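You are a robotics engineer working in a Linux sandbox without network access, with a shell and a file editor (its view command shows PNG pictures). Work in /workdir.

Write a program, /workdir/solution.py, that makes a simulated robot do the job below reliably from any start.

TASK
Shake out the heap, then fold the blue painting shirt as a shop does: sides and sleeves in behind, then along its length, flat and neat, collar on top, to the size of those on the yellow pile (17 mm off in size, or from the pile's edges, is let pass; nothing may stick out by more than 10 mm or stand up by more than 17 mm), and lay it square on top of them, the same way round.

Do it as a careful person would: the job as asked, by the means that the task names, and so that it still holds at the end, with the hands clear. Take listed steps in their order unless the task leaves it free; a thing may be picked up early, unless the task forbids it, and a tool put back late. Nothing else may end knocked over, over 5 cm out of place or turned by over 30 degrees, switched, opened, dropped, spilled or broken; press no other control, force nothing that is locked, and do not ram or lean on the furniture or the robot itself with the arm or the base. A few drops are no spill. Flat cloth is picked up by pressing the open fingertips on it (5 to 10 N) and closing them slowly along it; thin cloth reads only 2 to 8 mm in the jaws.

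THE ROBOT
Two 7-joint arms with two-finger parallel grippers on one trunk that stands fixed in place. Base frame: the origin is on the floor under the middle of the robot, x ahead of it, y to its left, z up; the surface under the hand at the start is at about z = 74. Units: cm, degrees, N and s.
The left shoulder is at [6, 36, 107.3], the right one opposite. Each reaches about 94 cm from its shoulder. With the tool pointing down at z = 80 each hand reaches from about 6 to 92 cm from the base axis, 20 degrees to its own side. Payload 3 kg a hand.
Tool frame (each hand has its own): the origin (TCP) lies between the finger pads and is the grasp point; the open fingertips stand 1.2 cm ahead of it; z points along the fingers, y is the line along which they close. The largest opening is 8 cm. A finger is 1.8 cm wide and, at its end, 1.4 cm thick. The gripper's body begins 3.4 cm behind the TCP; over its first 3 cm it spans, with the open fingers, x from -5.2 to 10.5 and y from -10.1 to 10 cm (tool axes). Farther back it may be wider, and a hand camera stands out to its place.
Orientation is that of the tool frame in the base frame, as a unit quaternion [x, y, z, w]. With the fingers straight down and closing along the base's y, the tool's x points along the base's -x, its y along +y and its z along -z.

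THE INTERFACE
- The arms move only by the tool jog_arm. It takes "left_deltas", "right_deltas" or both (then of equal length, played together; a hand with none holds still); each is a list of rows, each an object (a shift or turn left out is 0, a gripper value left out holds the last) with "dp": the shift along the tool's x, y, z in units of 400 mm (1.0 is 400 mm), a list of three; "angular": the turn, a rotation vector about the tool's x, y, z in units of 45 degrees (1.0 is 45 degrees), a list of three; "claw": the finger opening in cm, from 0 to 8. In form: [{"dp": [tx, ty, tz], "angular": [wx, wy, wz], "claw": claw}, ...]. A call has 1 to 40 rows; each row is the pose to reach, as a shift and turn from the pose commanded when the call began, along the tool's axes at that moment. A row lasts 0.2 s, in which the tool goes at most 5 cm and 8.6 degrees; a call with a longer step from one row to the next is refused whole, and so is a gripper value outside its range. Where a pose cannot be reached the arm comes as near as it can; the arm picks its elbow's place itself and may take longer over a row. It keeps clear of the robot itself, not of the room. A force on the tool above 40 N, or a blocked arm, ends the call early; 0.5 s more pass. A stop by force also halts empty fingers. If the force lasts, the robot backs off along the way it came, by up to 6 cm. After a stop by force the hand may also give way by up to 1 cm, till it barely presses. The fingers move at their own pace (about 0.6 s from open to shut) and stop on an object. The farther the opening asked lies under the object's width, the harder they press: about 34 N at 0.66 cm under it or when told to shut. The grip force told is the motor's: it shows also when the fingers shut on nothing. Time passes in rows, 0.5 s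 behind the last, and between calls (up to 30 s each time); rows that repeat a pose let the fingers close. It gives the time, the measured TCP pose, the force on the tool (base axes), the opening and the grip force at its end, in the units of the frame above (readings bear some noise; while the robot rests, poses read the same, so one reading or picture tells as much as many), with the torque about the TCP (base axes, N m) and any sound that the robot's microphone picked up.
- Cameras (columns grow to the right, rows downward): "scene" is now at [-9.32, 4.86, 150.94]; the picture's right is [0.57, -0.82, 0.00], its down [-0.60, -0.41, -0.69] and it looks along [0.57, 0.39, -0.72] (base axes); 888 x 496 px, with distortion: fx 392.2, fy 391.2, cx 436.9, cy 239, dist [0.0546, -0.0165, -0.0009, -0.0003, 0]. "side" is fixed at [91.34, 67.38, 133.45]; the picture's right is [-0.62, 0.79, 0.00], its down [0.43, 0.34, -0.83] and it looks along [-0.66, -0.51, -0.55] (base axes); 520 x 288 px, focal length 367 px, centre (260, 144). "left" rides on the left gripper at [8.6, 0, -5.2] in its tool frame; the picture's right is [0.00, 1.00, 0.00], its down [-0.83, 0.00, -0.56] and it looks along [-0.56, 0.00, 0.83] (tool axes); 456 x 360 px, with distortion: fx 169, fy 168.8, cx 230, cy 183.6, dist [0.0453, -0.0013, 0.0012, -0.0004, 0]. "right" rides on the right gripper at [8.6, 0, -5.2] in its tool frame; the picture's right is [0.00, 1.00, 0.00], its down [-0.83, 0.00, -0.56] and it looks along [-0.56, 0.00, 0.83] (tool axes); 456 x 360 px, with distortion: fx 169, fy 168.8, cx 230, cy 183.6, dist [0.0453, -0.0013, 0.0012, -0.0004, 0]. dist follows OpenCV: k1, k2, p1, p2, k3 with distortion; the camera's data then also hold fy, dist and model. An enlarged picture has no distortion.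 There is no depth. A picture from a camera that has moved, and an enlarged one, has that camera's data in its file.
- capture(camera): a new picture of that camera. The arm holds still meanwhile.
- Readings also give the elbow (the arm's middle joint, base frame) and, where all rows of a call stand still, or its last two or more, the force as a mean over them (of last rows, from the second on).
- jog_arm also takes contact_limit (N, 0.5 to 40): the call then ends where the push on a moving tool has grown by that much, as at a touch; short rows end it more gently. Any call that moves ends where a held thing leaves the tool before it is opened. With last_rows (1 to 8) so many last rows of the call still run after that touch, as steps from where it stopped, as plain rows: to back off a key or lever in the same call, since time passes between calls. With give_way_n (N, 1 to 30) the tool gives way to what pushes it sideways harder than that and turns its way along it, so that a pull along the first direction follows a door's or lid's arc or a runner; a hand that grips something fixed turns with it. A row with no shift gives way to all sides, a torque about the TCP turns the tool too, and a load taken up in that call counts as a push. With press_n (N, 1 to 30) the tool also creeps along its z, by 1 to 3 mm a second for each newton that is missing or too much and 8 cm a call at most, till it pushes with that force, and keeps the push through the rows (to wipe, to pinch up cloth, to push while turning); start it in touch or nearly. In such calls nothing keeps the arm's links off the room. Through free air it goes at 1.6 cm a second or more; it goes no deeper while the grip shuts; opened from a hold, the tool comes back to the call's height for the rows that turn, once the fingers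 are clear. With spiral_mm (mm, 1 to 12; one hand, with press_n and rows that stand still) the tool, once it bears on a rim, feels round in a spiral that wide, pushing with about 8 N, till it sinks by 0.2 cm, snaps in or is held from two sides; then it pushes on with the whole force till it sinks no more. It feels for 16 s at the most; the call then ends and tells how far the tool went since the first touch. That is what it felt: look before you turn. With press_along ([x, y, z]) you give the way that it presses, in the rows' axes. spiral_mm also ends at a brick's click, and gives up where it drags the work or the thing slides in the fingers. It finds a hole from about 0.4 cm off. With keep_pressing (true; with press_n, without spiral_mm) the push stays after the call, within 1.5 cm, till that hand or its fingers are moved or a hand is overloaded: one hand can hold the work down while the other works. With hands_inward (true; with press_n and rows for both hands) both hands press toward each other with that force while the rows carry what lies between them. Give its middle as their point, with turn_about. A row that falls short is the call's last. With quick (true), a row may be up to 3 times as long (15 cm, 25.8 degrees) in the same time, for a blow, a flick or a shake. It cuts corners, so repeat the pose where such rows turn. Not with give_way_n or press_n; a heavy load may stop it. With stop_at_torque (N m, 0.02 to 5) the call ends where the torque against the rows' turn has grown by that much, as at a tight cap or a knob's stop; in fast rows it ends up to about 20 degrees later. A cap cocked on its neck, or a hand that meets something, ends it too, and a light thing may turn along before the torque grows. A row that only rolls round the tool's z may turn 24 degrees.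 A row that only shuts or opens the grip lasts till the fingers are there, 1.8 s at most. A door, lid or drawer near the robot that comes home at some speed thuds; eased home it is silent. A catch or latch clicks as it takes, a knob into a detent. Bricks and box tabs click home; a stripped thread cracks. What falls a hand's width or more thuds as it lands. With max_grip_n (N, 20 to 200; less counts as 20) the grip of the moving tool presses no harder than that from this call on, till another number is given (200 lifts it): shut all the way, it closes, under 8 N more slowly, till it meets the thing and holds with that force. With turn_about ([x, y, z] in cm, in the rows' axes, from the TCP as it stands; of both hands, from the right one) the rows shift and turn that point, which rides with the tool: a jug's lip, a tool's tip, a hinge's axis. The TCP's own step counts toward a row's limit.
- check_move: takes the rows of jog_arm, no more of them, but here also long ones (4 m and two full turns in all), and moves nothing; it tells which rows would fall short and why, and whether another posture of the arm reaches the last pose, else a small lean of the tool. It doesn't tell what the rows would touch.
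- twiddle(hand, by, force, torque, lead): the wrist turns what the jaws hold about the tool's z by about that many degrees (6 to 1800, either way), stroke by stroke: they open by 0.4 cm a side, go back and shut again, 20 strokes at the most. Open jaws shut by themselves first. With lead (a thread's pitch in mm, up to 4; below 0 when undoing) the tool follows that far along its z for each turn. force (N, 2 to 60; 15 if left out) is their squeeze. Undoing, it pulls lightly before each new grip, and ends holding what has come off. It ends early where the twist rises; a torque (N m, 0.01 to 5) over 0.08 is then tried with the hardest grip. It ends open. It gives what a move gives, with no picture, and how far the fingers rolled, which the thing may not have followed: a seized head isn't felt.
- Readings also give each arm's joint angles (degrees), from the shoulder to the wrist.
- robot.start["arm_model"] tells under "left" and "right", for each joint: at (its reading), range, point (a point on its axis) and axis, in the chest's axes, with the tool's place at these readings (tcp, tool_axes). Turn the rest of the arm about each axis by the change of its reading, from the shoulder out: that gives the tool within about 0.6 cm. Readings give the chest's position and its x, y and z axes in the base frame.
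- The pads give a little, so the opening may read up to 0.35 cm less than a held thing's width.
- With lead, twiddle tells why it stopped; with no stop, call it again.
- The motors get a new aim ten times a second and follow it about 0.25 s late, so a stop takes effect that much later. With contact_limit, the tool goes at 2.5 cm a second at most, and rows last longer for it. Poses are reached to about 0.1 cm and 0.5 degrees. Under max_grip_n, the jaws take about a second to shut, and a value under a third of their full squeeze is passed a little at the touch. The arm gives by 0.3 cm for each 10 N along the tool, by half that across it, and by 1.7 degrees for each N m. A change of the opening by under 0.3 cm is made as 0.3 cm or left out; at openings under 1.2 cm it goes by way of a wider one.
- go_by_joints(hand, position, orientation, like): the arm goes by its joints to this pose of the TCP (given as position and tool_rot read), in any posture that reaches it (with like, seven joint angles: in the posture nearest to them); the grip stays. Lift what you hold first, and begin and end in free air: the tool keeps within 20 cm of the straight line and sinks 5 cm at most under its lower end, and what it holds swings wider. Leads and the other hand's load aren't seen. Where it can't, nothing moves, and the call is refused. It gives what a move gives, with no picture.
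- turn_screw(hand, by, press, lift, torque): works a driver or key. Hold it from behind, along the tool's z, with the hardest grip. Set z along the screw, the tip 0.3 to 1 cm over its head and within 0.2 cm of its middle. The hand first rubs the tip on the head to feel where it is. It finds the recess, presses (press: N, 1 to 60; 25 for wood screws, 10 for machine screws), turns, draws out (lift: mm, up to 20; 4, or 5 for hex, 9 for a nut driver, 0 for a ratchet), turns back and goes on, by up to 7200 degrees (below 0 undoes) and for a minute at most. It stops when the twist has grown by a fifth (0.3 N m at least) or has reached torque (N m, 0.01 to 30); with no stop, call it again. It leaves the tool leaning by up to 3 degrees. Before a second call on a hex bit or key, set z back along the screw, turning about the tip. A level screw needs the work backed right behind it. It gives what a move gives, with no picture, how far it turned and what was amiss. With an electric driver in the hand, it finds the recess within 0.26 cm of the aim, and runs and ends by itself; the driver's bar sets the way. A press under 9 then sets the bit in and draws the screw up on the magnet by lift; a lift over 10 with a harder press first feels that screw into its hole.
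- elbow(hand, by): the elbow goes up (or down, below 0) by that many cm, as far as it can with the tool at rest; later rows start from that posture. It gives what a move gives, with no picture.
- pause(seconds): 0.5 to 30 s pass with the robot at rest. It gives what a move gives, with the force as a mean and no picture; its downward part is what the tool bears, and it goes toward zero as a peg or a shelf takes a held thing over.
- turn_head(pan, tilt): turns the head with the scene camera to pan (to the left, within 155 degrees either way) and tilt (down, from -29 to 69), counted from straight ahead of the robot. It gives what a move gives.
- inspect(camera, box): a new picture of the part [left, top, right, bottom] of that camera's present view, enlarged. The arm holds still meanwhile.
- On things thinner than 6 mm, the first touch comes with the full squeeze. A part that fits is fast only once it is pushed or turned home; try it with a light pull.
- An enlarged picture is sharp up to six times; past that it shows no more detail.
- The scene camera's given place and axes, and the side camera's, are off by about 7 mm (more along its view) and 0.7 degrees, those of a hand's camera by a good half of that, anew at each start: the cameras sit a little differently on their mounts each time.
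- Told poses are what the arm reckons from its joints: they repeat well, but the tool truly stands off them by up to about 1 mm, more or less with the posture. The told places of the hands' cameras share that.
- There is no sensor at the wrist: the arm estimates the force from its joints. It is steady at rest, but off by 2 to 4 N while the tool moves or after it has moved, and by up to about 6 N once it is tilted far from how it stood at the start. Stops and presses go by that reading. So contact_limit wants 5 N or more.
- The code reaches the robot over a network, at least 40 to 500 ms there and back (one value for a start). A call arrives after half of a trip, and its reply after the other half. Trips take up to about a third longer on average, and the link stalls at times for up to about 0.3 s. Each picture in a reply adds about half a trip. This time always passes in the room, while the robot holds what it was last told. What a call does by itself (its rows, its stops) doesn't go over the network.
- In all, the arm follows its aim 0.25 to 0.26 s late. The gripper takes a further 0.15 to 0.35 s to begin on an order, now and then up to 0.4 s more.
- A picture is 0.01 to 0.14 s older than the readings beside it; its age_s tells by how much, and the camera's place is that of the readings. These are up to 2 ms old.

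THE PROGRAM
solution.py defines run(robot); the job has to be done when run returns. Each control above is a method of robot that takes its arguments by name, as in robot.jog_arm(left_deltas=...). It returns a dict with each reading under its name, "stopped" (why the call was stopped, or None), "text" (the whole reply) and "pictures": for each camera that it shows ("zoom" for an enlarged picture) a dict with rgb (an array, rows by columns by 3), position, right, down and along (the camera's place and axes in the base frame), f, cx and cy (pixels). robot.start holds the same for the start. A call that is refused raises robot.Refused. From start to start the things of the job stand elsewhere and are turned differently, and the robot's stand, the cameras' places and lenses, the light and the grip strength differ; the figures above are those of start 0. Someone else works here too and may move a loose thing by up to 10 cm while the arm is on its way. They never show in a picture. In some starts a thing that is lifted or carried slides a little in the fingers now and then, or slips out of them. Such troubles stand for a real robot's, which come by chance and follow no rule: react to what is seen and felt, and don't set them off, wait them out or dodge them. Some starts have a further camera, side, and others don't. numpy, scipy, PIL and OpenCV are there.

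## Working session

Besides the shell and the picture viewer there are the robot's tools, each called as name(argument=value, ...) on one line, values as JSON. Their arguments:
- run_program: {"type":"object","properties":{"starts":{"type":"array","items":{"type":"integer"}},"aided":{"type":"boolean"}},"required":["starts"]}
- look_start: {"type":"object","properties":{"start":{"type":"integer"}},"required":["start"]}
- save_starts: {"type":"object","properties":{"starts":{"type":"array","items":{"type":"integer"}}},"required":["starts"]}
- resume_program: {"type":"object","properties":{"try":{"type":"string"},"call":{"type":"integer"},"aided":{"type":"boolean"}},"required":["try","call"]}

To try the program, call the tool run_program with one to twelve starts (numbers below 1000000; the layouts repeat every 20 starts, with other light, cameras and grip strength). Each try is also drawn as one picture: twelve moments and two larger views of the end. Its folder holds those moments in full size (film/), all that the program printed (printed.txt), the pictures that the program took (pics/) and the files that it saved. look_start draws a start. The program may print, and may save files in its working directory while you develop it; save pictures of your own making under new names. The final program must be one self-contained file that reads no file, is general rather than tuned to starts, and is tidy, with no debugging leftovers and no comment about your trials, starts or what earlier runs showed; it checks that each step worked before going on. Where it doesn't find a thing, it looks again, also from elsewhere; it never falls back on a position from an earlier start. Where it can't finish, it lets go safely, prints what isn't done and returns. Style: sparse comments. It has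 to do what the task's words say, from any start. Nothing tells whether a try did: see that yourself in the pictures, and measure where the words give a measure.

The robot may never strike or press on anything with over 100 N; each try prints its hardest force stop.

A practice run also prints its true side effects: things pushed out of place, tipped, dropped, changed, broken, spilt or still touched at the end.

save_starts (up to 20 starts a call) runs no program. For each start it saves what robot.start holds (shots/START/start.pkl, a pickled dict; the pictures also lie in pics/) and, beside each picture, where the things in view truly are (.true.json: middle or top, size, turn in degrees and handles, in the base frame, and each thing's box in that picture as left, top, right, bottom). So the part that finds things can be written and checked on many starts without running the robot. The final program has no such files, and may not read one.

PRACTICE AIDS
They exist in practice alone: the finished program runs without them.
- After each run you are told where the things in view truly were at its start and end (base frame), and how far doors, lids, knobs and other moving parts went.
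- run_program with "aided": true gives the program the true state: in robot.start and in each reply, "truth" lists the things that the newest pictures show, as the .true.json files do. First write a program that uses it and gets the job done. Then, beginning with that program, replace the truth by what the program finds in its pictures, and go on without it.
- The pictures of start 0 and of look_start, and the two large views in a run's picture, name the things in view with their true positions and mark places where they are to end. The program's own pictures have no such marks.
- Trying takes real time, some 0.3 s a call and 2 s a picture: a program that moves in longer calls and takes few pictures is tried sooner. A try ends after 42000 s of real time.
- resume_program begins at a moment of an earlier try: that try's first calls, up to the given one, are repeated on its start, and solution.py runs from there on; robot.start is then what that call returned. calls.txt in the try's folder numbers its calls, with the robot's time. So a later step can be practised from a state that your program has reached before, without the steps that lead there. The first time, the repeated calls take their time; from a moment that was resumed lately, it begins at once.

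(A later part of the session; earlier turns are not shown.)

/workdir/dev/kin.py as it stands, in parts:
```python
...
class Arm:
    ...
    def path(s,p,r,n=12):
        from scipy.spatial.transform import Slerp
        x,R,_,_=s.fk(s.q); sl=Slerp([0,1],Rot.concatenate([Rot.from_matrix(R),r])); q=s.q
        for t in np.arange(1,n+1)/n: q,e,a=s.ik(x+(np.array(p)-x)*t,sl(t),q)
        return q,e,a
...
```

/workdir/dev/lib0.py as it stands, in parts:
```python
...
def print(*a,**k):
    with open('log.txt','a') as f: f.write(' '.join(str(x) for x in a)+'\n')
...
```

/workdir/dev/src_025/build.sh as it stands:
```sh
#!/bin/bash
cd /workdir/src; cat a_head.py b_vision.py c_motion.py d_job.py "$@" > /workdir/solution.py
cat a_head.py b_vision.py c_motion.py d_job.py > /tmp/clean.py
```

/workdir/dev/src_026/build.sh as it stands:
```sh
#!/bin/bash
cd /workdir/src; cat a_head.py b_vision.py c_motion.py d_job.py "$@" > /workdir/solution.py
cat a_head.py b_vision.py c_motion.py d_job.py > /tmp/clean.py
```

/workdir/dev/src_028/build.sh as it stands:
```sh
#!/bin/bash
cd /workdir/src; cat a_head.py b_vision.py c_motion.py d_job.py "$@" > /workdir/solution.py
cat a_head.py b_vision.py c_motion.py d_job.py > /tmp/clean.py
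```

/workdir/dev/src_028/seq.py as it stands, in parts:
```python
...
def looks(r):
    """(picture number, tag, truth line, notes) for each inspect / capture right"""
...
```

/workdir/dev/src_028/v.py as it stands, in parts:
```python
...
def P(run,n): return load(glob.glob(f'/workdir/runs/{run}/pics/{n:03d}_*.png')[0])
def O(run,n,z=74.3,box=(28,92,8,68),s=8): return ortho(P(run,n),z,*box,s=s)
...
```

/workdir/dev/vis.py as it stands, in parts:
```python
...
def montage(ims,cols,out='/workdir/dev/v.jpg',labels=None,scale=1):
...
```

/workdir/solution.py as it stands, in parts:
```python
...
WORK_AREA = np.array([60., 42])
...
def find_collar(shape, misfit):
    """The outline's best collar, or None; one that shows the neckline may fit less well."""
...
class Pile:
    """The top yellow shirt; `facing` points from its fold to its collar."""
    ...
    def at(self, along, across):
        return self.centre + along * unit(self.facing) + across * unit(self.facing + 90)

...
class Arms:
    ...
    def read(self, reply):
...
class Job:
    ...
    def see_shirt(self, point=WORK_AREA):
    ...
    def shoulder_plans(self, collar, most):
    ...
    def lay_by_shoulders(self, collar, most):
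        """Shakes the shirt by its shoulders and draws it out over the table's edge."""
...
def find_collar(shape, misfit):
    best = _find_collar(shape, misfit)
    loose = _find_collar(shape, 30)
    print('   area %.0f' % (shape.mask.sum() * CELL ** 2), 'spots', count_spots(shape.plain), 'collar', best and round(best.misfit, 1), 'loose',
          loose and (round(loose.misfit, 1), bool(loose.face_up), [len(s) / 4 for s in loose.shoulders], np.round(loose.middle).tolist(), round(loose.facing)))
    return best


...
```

View /workdir/dev/v1.jpg

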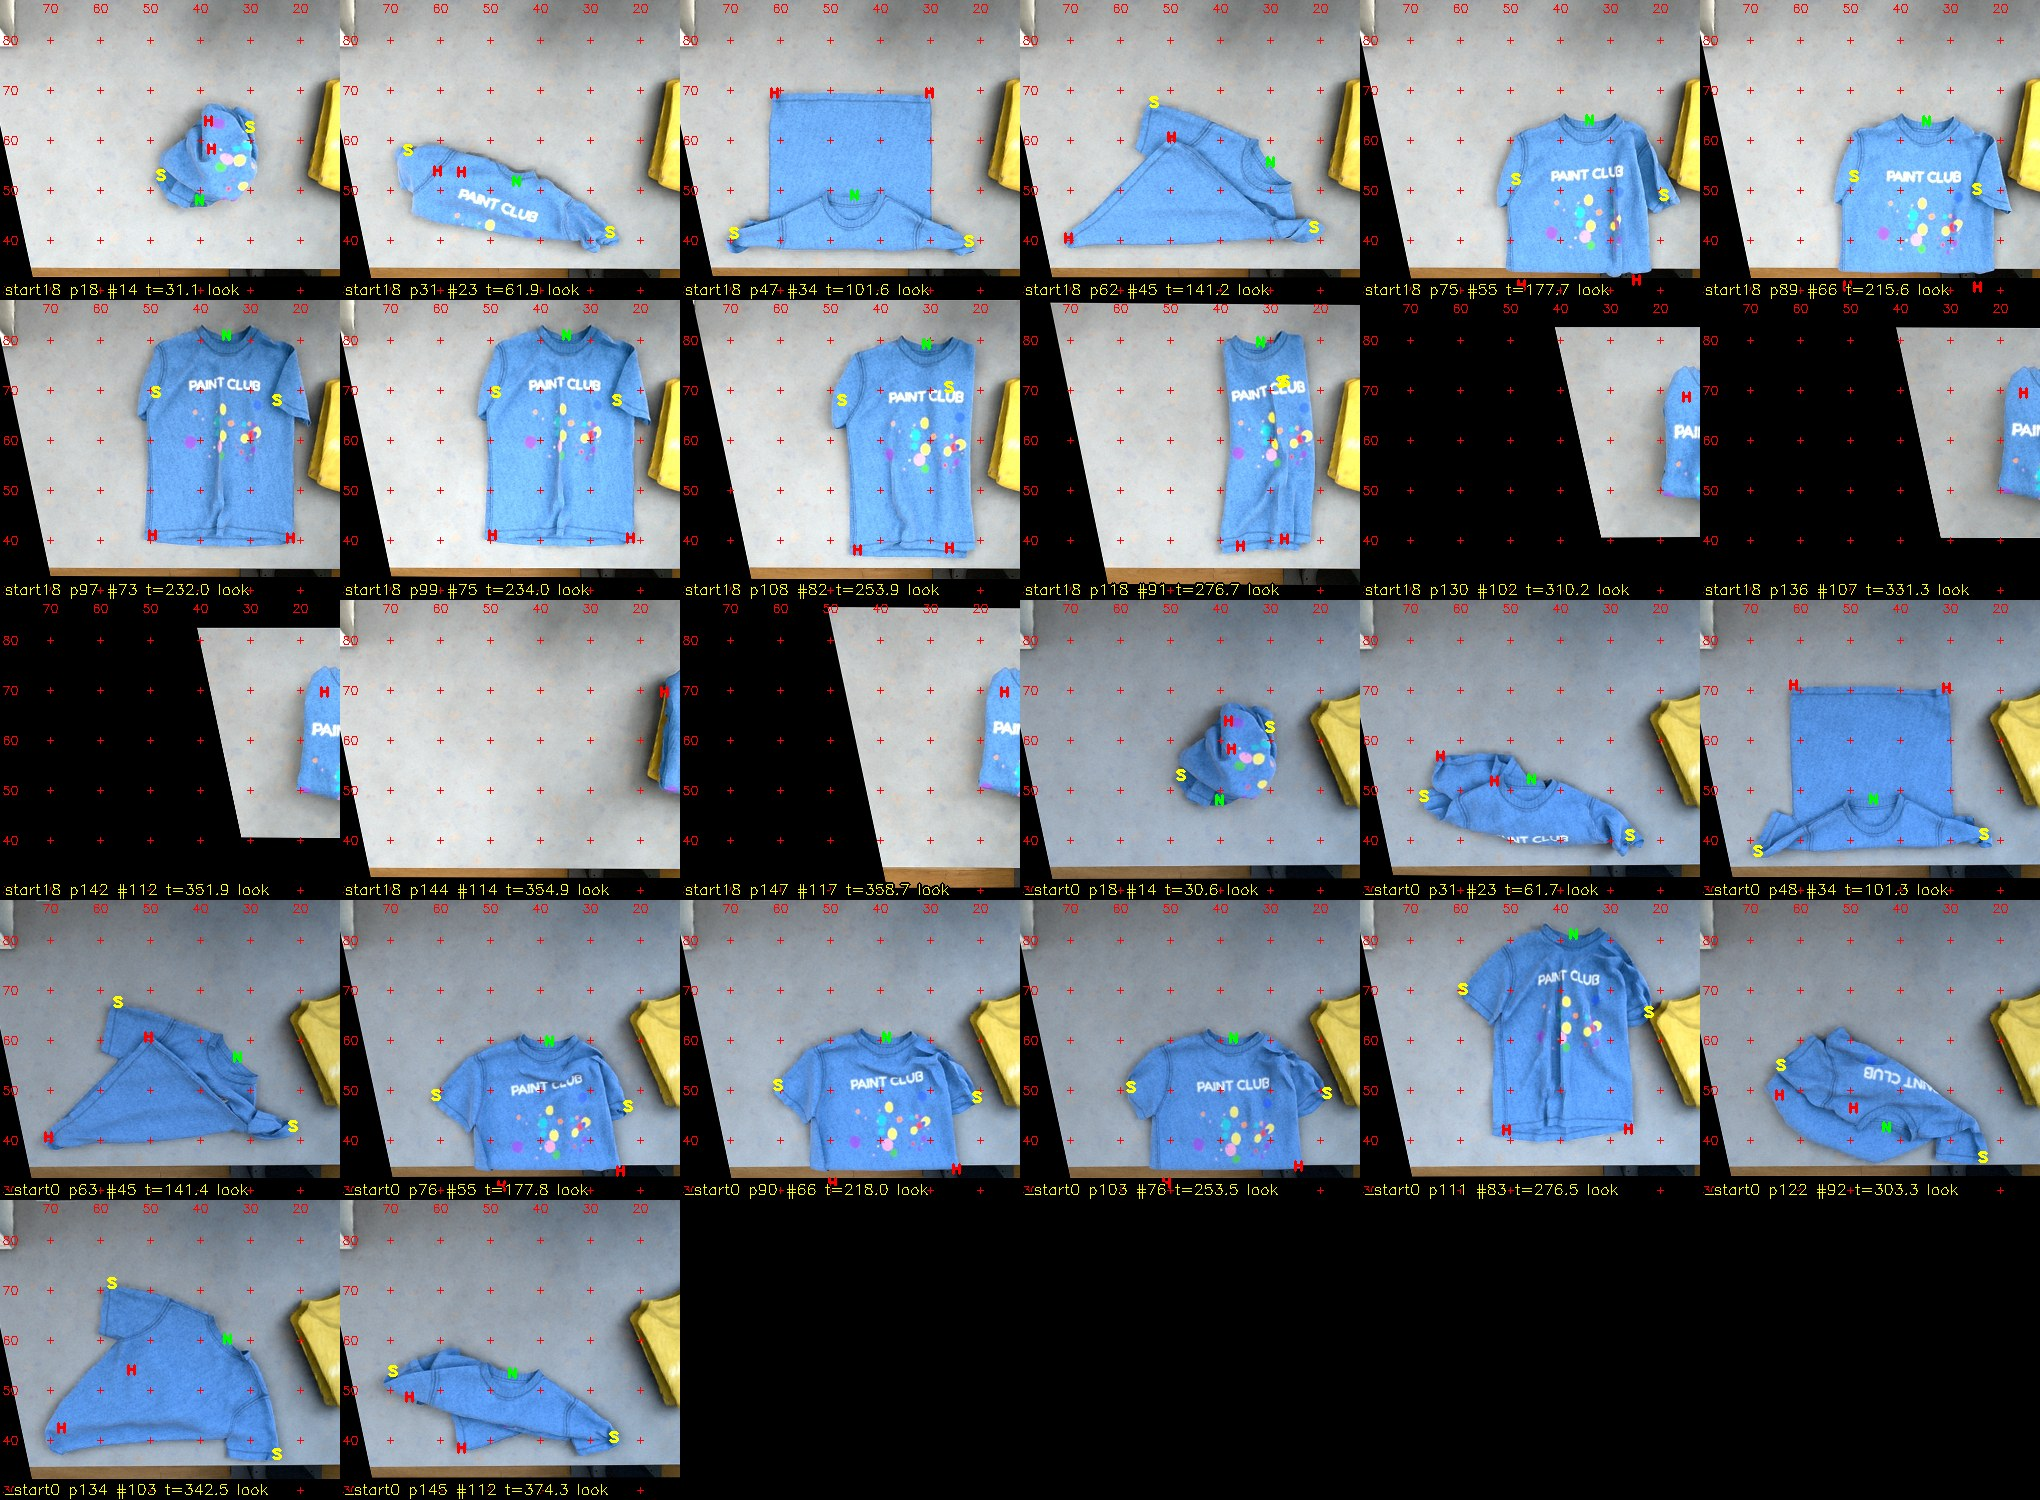

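View /workdir/dev/v.jpg

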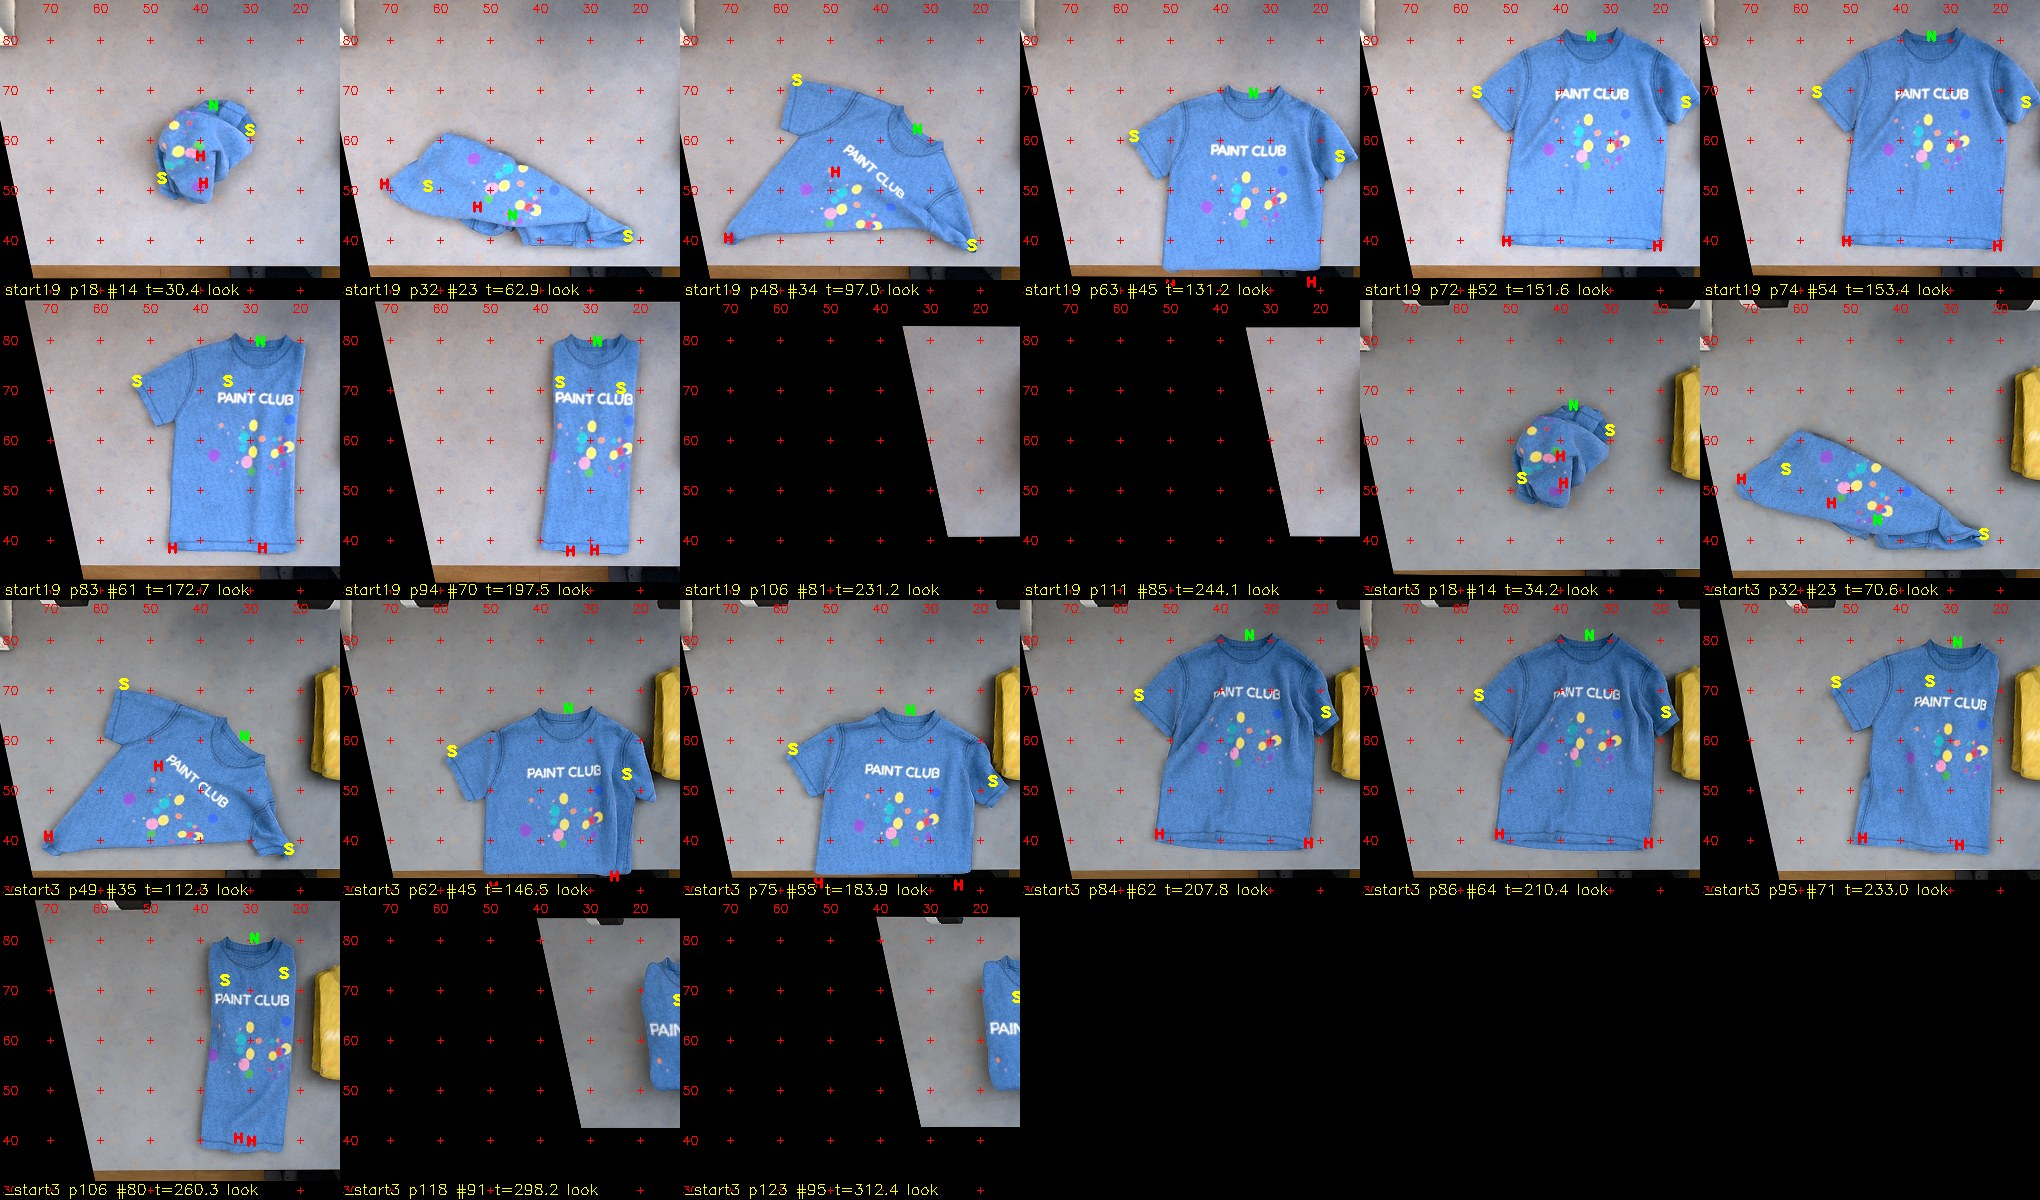

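```bash
cd /workdir/src; cat seq.py v.py; grep -nE "lay_by_shoulders/pinch|tug" ../runs/028_start0/printed.txt ../runs/028_start18/printed.txt | cut -c1-220
```

```text
import sys,re,ast
from v import *
def looks(r):
    """(picture number, tag, truth line, notes) for each inspect / capture right"""
    L=open(f'/workdir/runs/{r}/printed.txt').read().split('\n'); files=sorted(f for f in os.listdir(f'/workdir/runs/{r}/pics') if f.endswith('png'))
    ev=[(i,l) for i,l in enumerate(L) if re.match(r'  #\d+ (inspect|capture|snap)',l)]
    files=files[len(files)-len(ev):]; out=[]; 
    for (i,l),f in zip(ev,files):
        t=[x for x in L[:i] if x.startswith('#')]; t=t[-1].split()[1] if t else ''
        out.append((int(f[:3]),l.split(None,1)[1],L[i+1] if 'truth' in L[i+1] else '',t,l.split()[0]))
    return out
def draw(r,e,box=(28,88,12,80),s=5):
    im=O(r,e[0],box=box,s=s)
    m=re.search(r'own_corners=(\S+) neck=(\S+)',e[2])
    if m:
        for p,c,n in zip(ast.literal_eval(m[1])+[ast.literal_eval(m[2])],[(255,0,0)]*2+[(255,255,0)]*2+[(0,255,0)],'HHSSN'):
            cv2.putText(im,n,(int((box[3]-p[1])*s)-4,int((box[1]-p[0])*s)+4),0,.45,c,2)
    return im
if __name__=='__main__':
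    ims=[];lab=[]
    for r in sys.argv[2:]:
        for e in looks(r):
            if re.search(sys.argv[1],e[1]): ims.append(draw(r,e)); lab.append(f'{r[-7:]} p{e[0]} {e[4]} {e[3]} {e[1].split("/")[-1][:8]}')
    montage(ims,6,labels=lab)
import sys; sys.path.insert(0,'/workdir/dev')
from vis import load,ortho,montage
import glob,cv2,numpy as np
def P(run,n): return load(glob.glob(f'/workdir/runs/{run}/pics/{n:03d}_*.png')[0])
def O(run,n,z=74.3,box=(28,92,8,68),s=8): return ortho(P(run,n),z,*box,s=s)
from piles import P as PL, corners
import os
def NS(r): return sorted(int(f[:3]) for f in os.listdir('/workdir/runs/'+r+'/pics') if f.endswith('png'))
def onpile(r,n,z=79,s=16):
    k=int(r.split('start')[1])%20; c=np.round(PL[k]['centre']).astype(int); box=(c[0]-17,c[0]+17,c[1]-17,c[1]+17)
    im=ortho(P(r,n),z,*box,s=s,grid=False); C=corners(PL[k])
    cv2.polylines(im,[np.c_[(box[3]-C[:,1])*s,(box[1]-C[:,0])*s].astype(np.int32)],True,(255,0,255)); return im
from vis import project
from scipy import ndimage as ndi
def hmap(a,b,c,z0,z1,half=15,s=8):
    box=(int(c[0]-half),int(c[0]+half),int(c[1]-half),int(c[1]+half)); zs=np.arange(z0,z1,.1); S=[]
    def hp(p,z):
        g=ortho(p,z,*box,s=s,grid=False).astype(np.float32).sum(2); g=np.log(g+10); return cv2.GaussianBlur(g,(0,0),.7)-cv2.GaussianBlur(g,(0,0),3)
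    for z in zs:
        A,B=hp(a,z),hp(b,z); G=lambda x:cv2.GaussianBlur(x,(0,0),4.5)
        S.append(G(A*B)/np.sqrt(G(A*A)*G(B*B)+1e-12))
    S=np.array(S); H=zs[S.argmax(0)]; q=S.max(0)
    im=ortho(a,np.median(H[q>.4]),*box,s=s,grid=False); blue=(im[...,2].astype(int)-im[...,0]>40)
    ok=ndi.binary_erosion(blue,iterations=5)&(q>.3); H=ndi.median_filter(H,5)
    col=cv2.applyColorMap(np.clip((H-z0)/(z1-z0)*255,0,255).astype(np.uint8),cv2.COLORMAP_TURBO)[...,::-1].copy(); col[~ok]=im[~ok]//2
    col=cv2.resize(col,None,fx=2,fy=2)
    for i in range(16,H.shape[0],24):
        for j in range(16,H.shape[1],24):
            if ok[i,j]: cv2.putText(col,'%.1f'%(H[i,j]-z0),(2*j-12,2*i+4),0,.4,(0,0,0))
    return col,H[ok]
../runs/028_start0/printed.txt:56:#48 t=157.3 r=2408 lay_by_shoulders/pinch | l [63.0,43.9,75.5] w0.40 F[-2,-1,9] q[-10,18,33] | r [49.0,30.1,75.8] w0.38 F[-2,1,9] q[-18,21,48] 
../runs/028_start0/printed.txt:67:#58 t=191.8 r=2933 lay_by_shoulders/pinch | l [57.3,50.5,75.5] w0.44 F[-3,-1,9] q[-23,41,30] | r [56.0,28.3,75.7] w0.44 F[-2,2,9] q[-6,10,55] 
../runs/028_start0/printed.txt:80:#69 t=233.9 r=3499 lay_by_shoulders/pinch | l [58.8,51.1,75.5] w0.42 F[-3,-2,10] q[2,10,25] | r [57.1,27.3,75.6] w0.40 F[-2,-1,10] q[1,4,56] 
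../runs/028_start0/printed.txt:90:#78 t=258.5 r=3790 tug/descend | l [59.1,37.5,76.3] w3.99 F[-2,-3,0] q[2,-2,20] | r [60.2,-28.0,99.9] w7.98 F[-1,0,0] q[-14,2,51] 
../runs/028_start0/printed.txt:91:#79 t=267.0 r=3932 tug/pinch | l [59.2,37.5,75.4] w0.38 F[-2,-3,9] q[2,-2,19] | r [60.2,-28.0,99.9] w7.98 F[-1,1,1] q[-14,2,51] 
../runs/028_start0/printed.txt:92:#80 t=269.5 r=3988 tug | l [79.8,37.6,75.5] w0.36 F[-1,0,2] q[3,-3,47] | r [60.2,-28.0,99.9] w7.98 F[-1,2,0] q[-14,2,51] 
../runs/028_start0/printed.txt:93:#81 t=271.7 r=4048 tug/release | l [79.8,37.6,81.3] w3.97 F[0,-2,-1] q[3,-3,51] | r [60.3,-27.9,99.9] w7.98 F[0,1,0] q[-14,2,51] 
../runs/028_start18/printed.txt:56:#48 t=156.8 r=2352 lay_by_shoulders/pinch | l [62.4,40.9,75.6] w0.38 F[0,-1,9] q[-10,18,32] | r [47.4,26.8,75.7] w0.41 F[-1,2,8] q[-13,15,39] 
../runs/028_start18/printed.txt:67:#58 t=192.6 r=2893 lay_by_shoulders/pinch | l [61.6,46.6,75.6] w0.32 F[-1,-1,8] q[-21,39,32] | r [61.4,24.2,75.5] w0.38 F[1,1,9] q[-4,6,57] 
../runs/028_start18/printed.txt:78:#68 t=220.8 r=3227 tug/descend | l [62.5,35.0,76.2] w4.00 F[-1,-2,0] q[6,-8,24] | r [60.0,-27.9,100.1] w7.99 F[-1,2,0] q[-14,1,52] 
../runs/028_start18/printed.txt:79:#69 t=223.3 r=3258 tug/pinch | l [62.7,34.9,75.5] w0.23 F[1,0,7] q[6,-8,23] | r [60.0,-27.9,100.1] w7.99 F[-1,2,0] q[-14,1,52] 
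../runs/028_start18/printed.txt:80:#70 t=225.8 r=3294 tug | l [80.4,35.2,75.6] w0.23 F[0,-2,2] q[6,-7,48] | r [60.0,-27.9,100.1] w7.99 F[-1,1,0] q[-14,1,52] 
../runs/028_start18/printed.txt:81:#71 t=228.0 r=3320 tug/release | l [80.4,35.2,81.4] w4.03 F[3,-4,2] q[7,-7,52] | r [60.0,-27.9,100.1] w7.99 F[0,2,0] q[-14,1,52] 
```

```bash
cd /workdir/src; cat > /tmp/t.py <<'E'
import sys; sys.path.insert(0,'/workdir/src')
from v import *
ims=[];lab=[]
def one(r,n,box,pts=()):
    s=12; im=O(r,n,box=box,s=s)
    for p in pts: cv2.circle(im,(int((box[3]-p[1])*s),int((box[1]-p[0])*s)),8,(255,0,255),2)
    ims.append(im); lab.append(f'{r} {n}')
B=(33,73,14,64)
one('028_start0',63,B,[(63,43.9),(49,30.1)]); one('028_start0',76,B,[(57.3,50.5),(56,28.3)]); one('028_start0',90,B,[(58.8,51.1),(57.1,27.3)])
one('028_start18',62,B,[(62.4,40.9),(47.4,26.8)]); one('028_start18',75,B,[(61.6,46.6),(61.4,24.2)]); one('028_start18',89,B)
B=(36,86,12,62)
one('028_start0',111,B); one('028_start18',97,B); one('028_start18',108,B)
montage(ims,3,labels=lab)
E
python3 /tmp/t.py
```

```text
(no output)
```

View /workdir/dev/v.jpg

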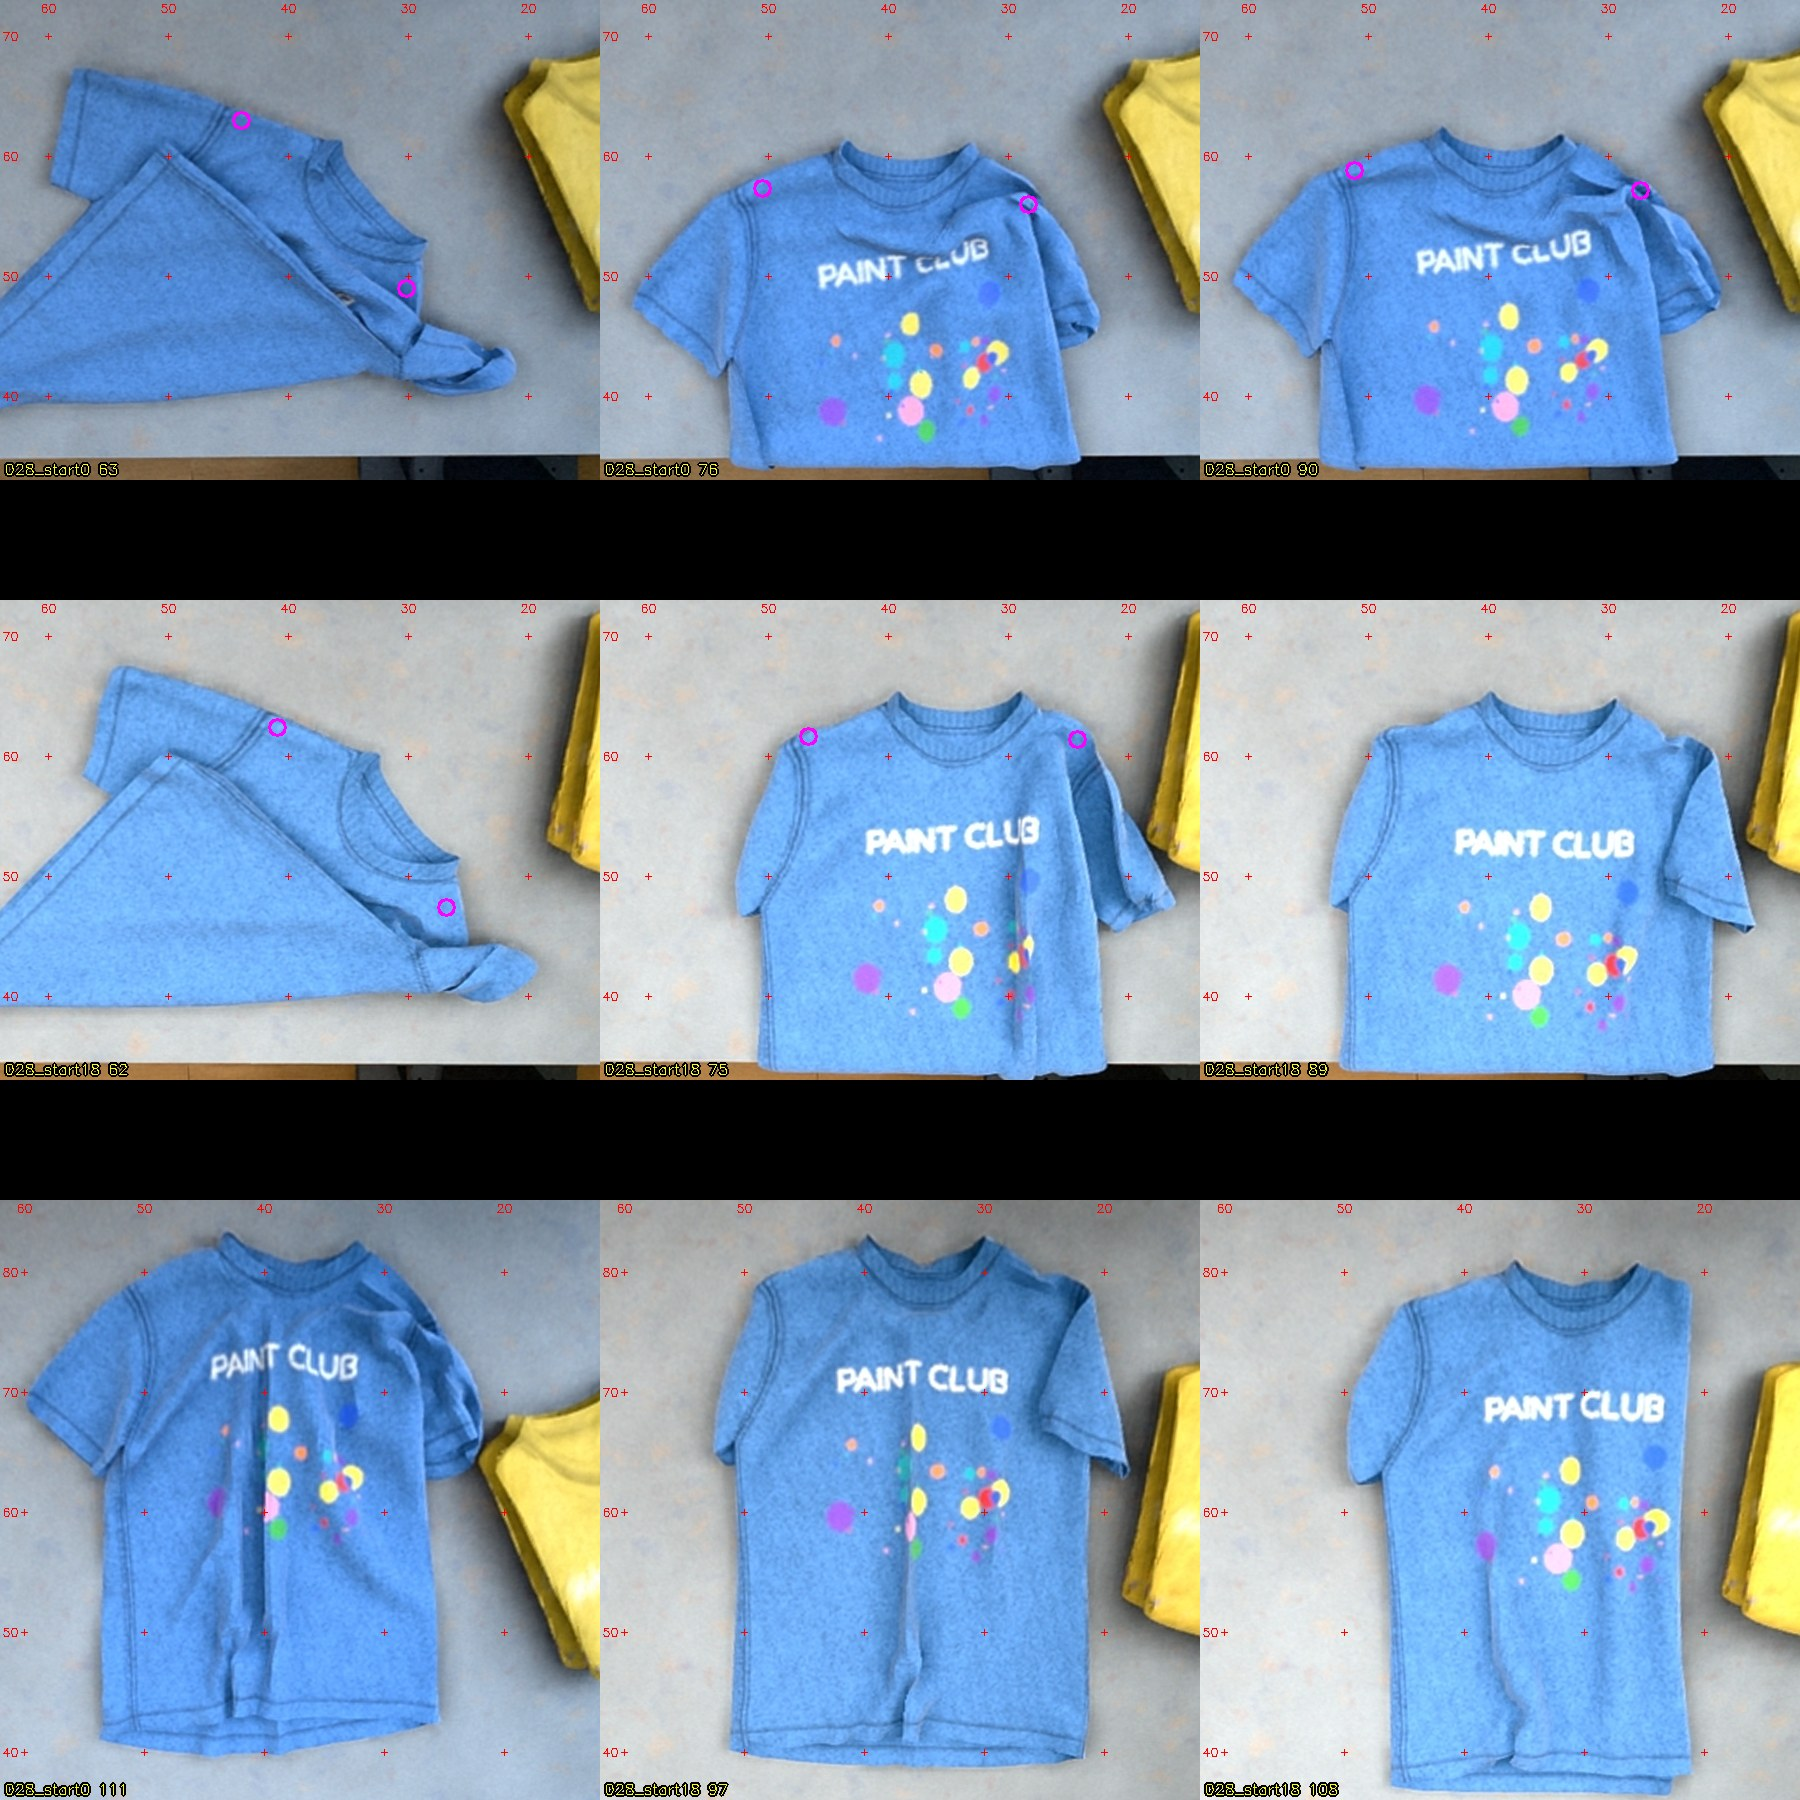

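```bash
cd /workdir/src; cat y_t.py | head -40; cat > /tmp/t.py <<'E'
import sys; sys.path.insert(0,'/workdir/src')
from seq import *
ims=[];lab=[]
for r in ('028_start0','028_start18','028_start3','028_start19'):
    for e in looks(r):
        if 'snap' in e[1] and e[0]<105:
            im=P(r,e[0])['rgb']; ims.append(cv2.resize(im[0:420,200:700],None,fx=1,fy=1)); lab.append(f'{r} {e[0]} {e[3]}')
montage(ims[:16],4,labels=lab)
E
python3 /tmp/t.py; head -70 ../runs/028_start0/calls.txt | tail -30 | cut -c1-150
```

```text
SNAP = {}


def stage(robot):
    job = Job(robot)
    job.front = 34.6
    arms = job.arms
    arms.move({'right': PARK}, exact=False)
    def go(rows, **kw):
        t = arms.state['time_s']
        arms.jog({'left': rows}, **kw)
        print('    took %.1f' % (arms.state['time_s'] - t), [l for l in arms.state['text'].split('\n') if not l.startswith(('left', 'right', 'chest', 'head', 'time'))])
    for yaw, gap, opening, kind in ((-60, 1.6, 3.5, 'plain'), (-25, 1.6, 3.5, 'plain'), (10, 1.6, 3.5, 'plain'), (-25, 0.7, 3.5, 'plain'), (-25, 3, 3.5, 'plain'),
                           (-25, 1.6, 3.5, 'one'), (-25, 3, 3.5, 'one'), (-25, 1.6, 3.5, 'half'), (-25, 1.6, 3.5, 'creep'), (-25, 3, 3.5, 'creep'), (-25, 1.6, 3.5, 'air')):
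        grip = tips_at(np.array([68., 62]), TABLE + 0.3, yaw, (0, 0), opening)
        print('VARIANT', yaw, gap, kind)
        arms.move({'left': shifted(grip, up=7)}, {'left': shifted(grip, up=gap)})
        pose = arms.pose['left']
        openings = [pose[6], *np.linspace(pose[6], 1.2, 5), 0]
        if kind == 'plain':
            go([shifted(pose, opening=o) for o in openings], press_n=9)
        if kind == 'air':
            go([shifted(pose, opening=o) for o in openings])
        if kind == 'one':
            go([pose], press_n=9)
            pose = arms.pose['left']
            go([shifted(pose, opening=o) for o in openings], press_n=9)
        if kind == 'half':
            go([shifted(pose, opening=o) for o in openings[:4]], press_n=9)
        if kind == 'creep':
            go([shifted(pose, (0.02 * i, 0), opening=o) for i, o in enumerate(openings)], press_n=9)
        arms.move({'left': shifted(grip, up=7, opening=8)})
41 129.7 s capture
42 134.8 s jog_arm
43 137.1 s jog_arm
44 141.4 s jog_arm
45 141.6 s inspect
46 142.5 s check_move
47 148.2 s jog_arm
48 157.3 s jog_arm
49 160.9 s jog_arm
50 163.1 s jog_arm
51 163.3 s capture
52 171.0 s jog_arm
53 173.4 s jog_arm
54 177.8 s jog_arm
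55 178.0 s inspect
56 179.5 s check_move
57 184.3 s jog_arm
58 191.8 s jog_arm
59 194.9 s jog_arm
60 197.1 s jog_arm
61 197.3 s capture
62 204.2 s jog_arm
63 210.8 s jog_arm
64 215.1 s jog_arm
65 218.0 s go_by_joints
66 218.2 s inspect
67 220.1 s check_move
68 225.0 s jog_arm
69 233.9 s jog_arm
70 237.2 s jog_arm
```

View /workdir/dev/v.jpg

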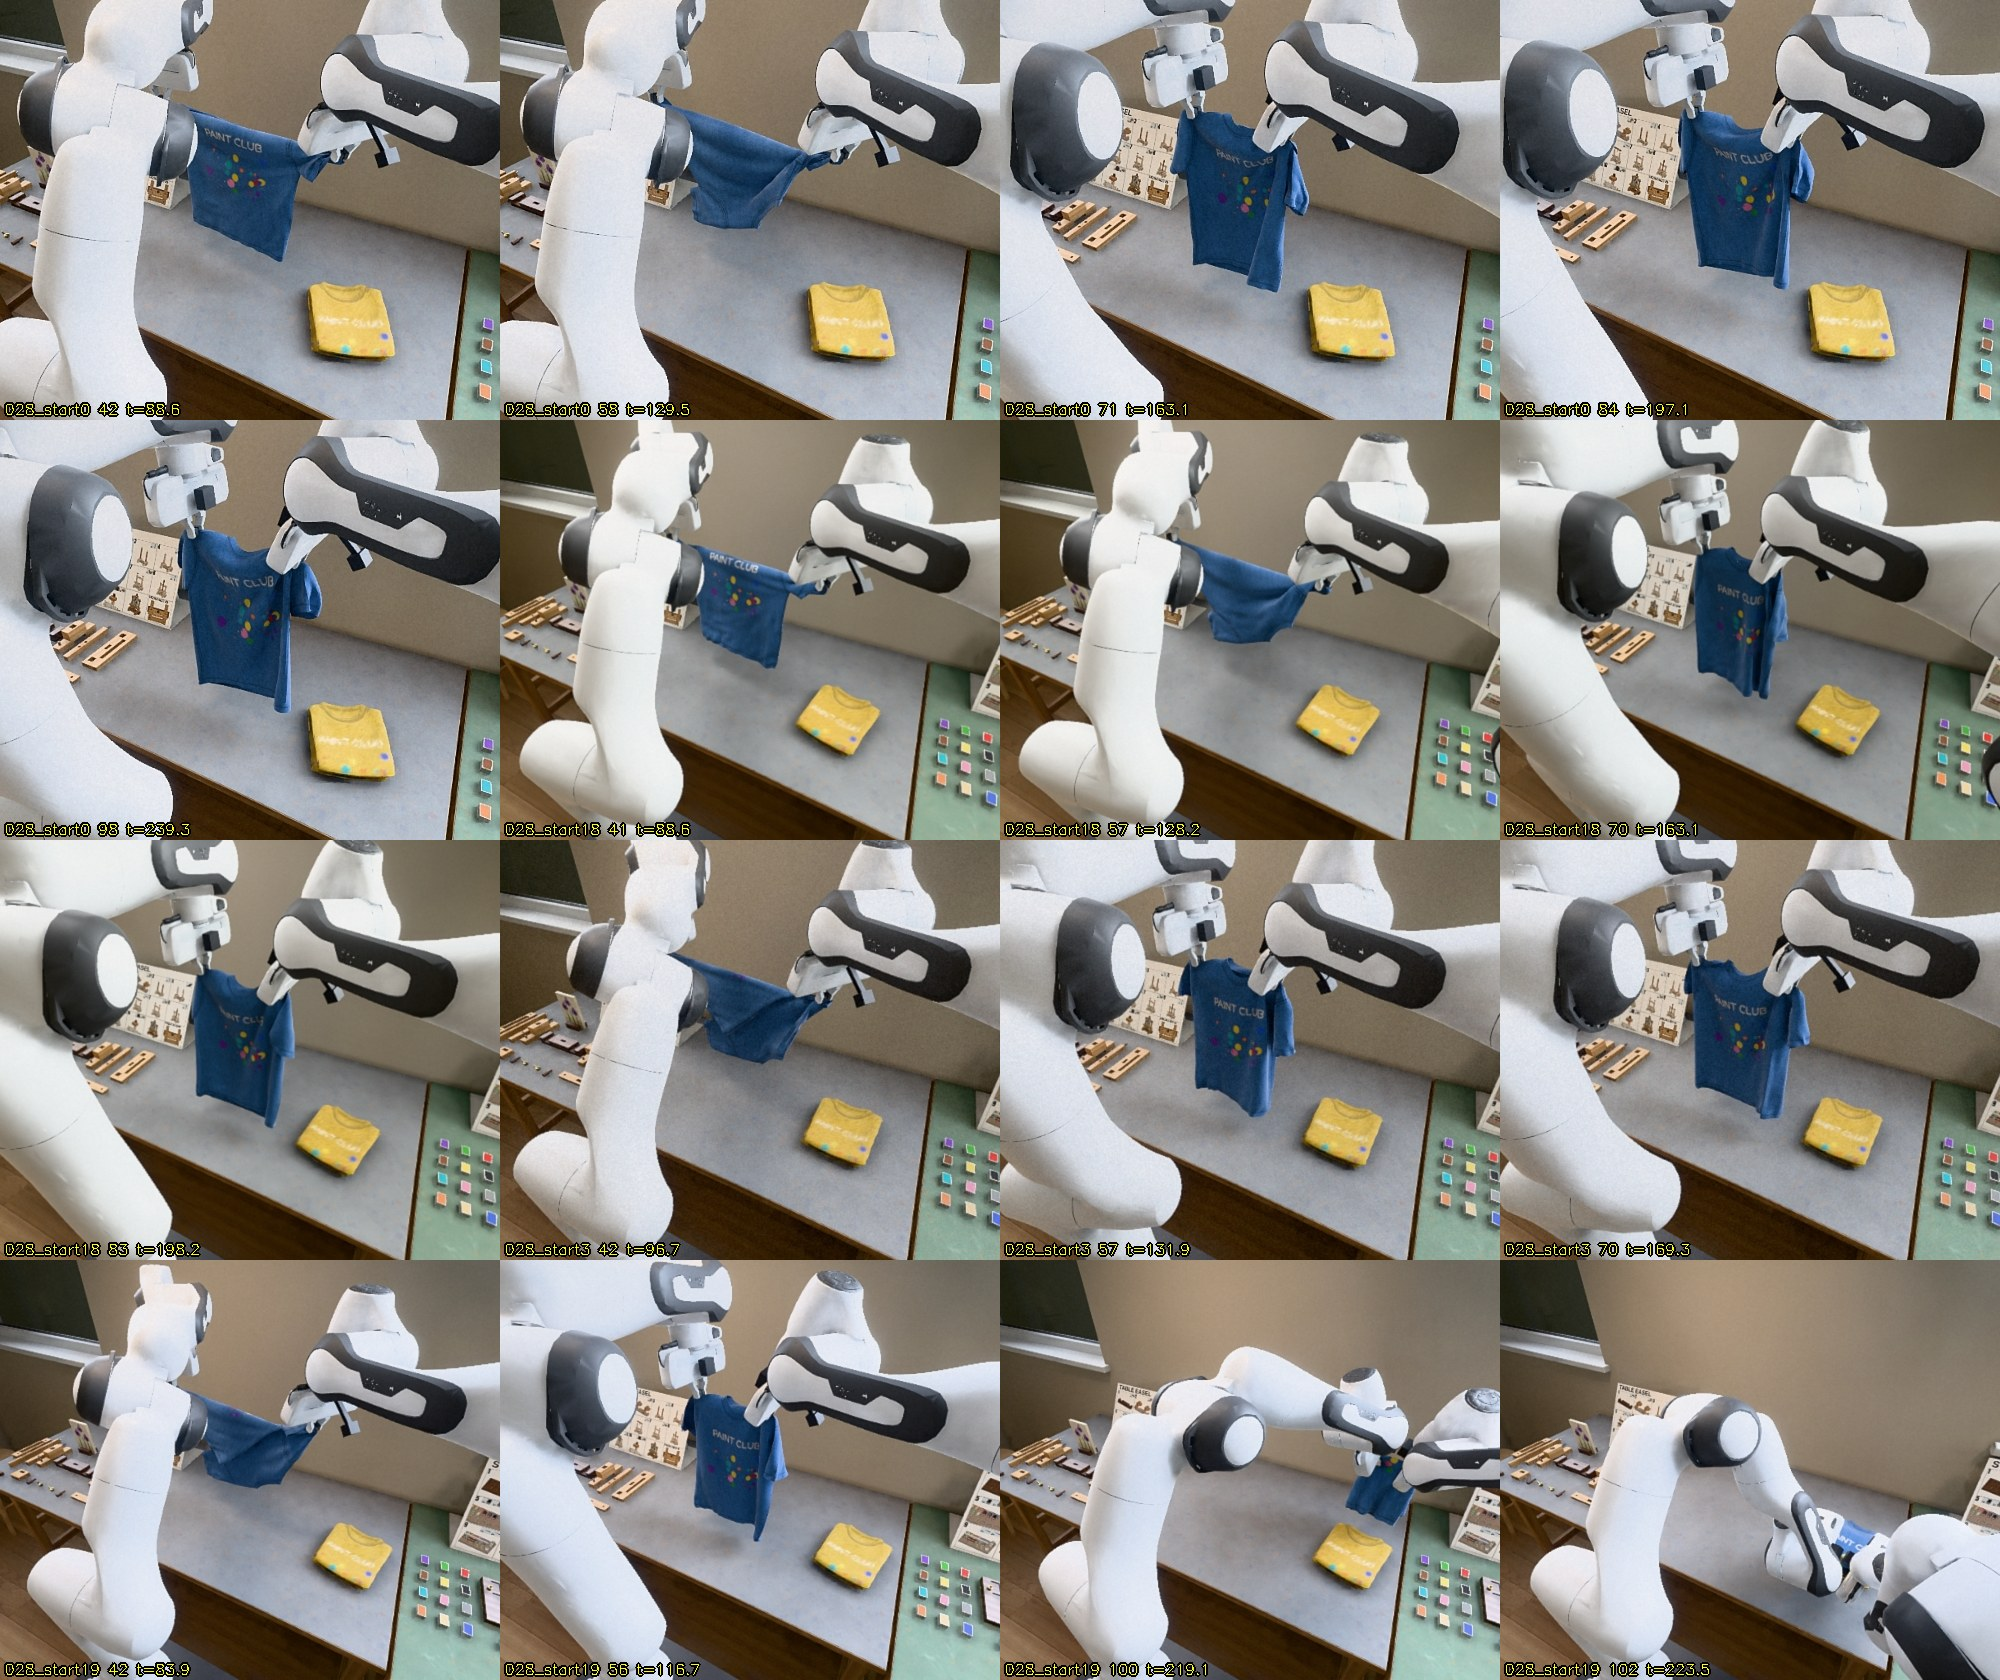

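```bash
cd /workdir/src; cat > y_res.py <<'E'

SNAP = {'lay_by_shoulders/shake': ['scene']}


def make(robot, front, err, centre, facing, length, width, top):
    job = Job(robot)
    job.front, job.camera_error = front, np.array(err)
    p = job.pile = Pile.__new__(Pile)
    p.top, p.centre, p.facing, p.length, p.width = top, np.array(centre), facing, length, width
    p.hull = cv2.convexHull(np.array([p.at(a * length / 2, b * width / 2) for a in (-1, 1) for b in (-1, 1)], np.float32))
    return job


def job0(robot):
    return make(robot, 34.6, [-0.039, 0.096], [59.12, 10.2], 23.26, 22.9, 19.06, 78.05)


def seen(job, misfit=16):
    shirt = job.see_shirt(WORK_AREA - (0, 4))
    collar = find_collar(shirt, misfit)
    print('   collar', collar and (round(collar.misfit, 1), collar.face_up, [len(s) / 4 for s in collar.shoulders], collar.middle.round(1), round(collar.facing)))
    return shirt, collar
E
cat > y_e.py <<'E'


def stage(robot):
    job = job0(robot)
    shirt, collar = seen(job, 7)
    job.lay_by_shoulders(collar, 2.7)
    shirt, collar = seen(job)
    if job.shoulder_plans(collar, 9):
        job.lay_by_shoulders(collar, 9)
        shirt, collar = seen(job)
E
./build.sh z_dev.py y_res.py y_e.py; python3 -c "import ast;ast.parse(open('/workdir/solution.py').read())"
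```

```text
(no output)
```

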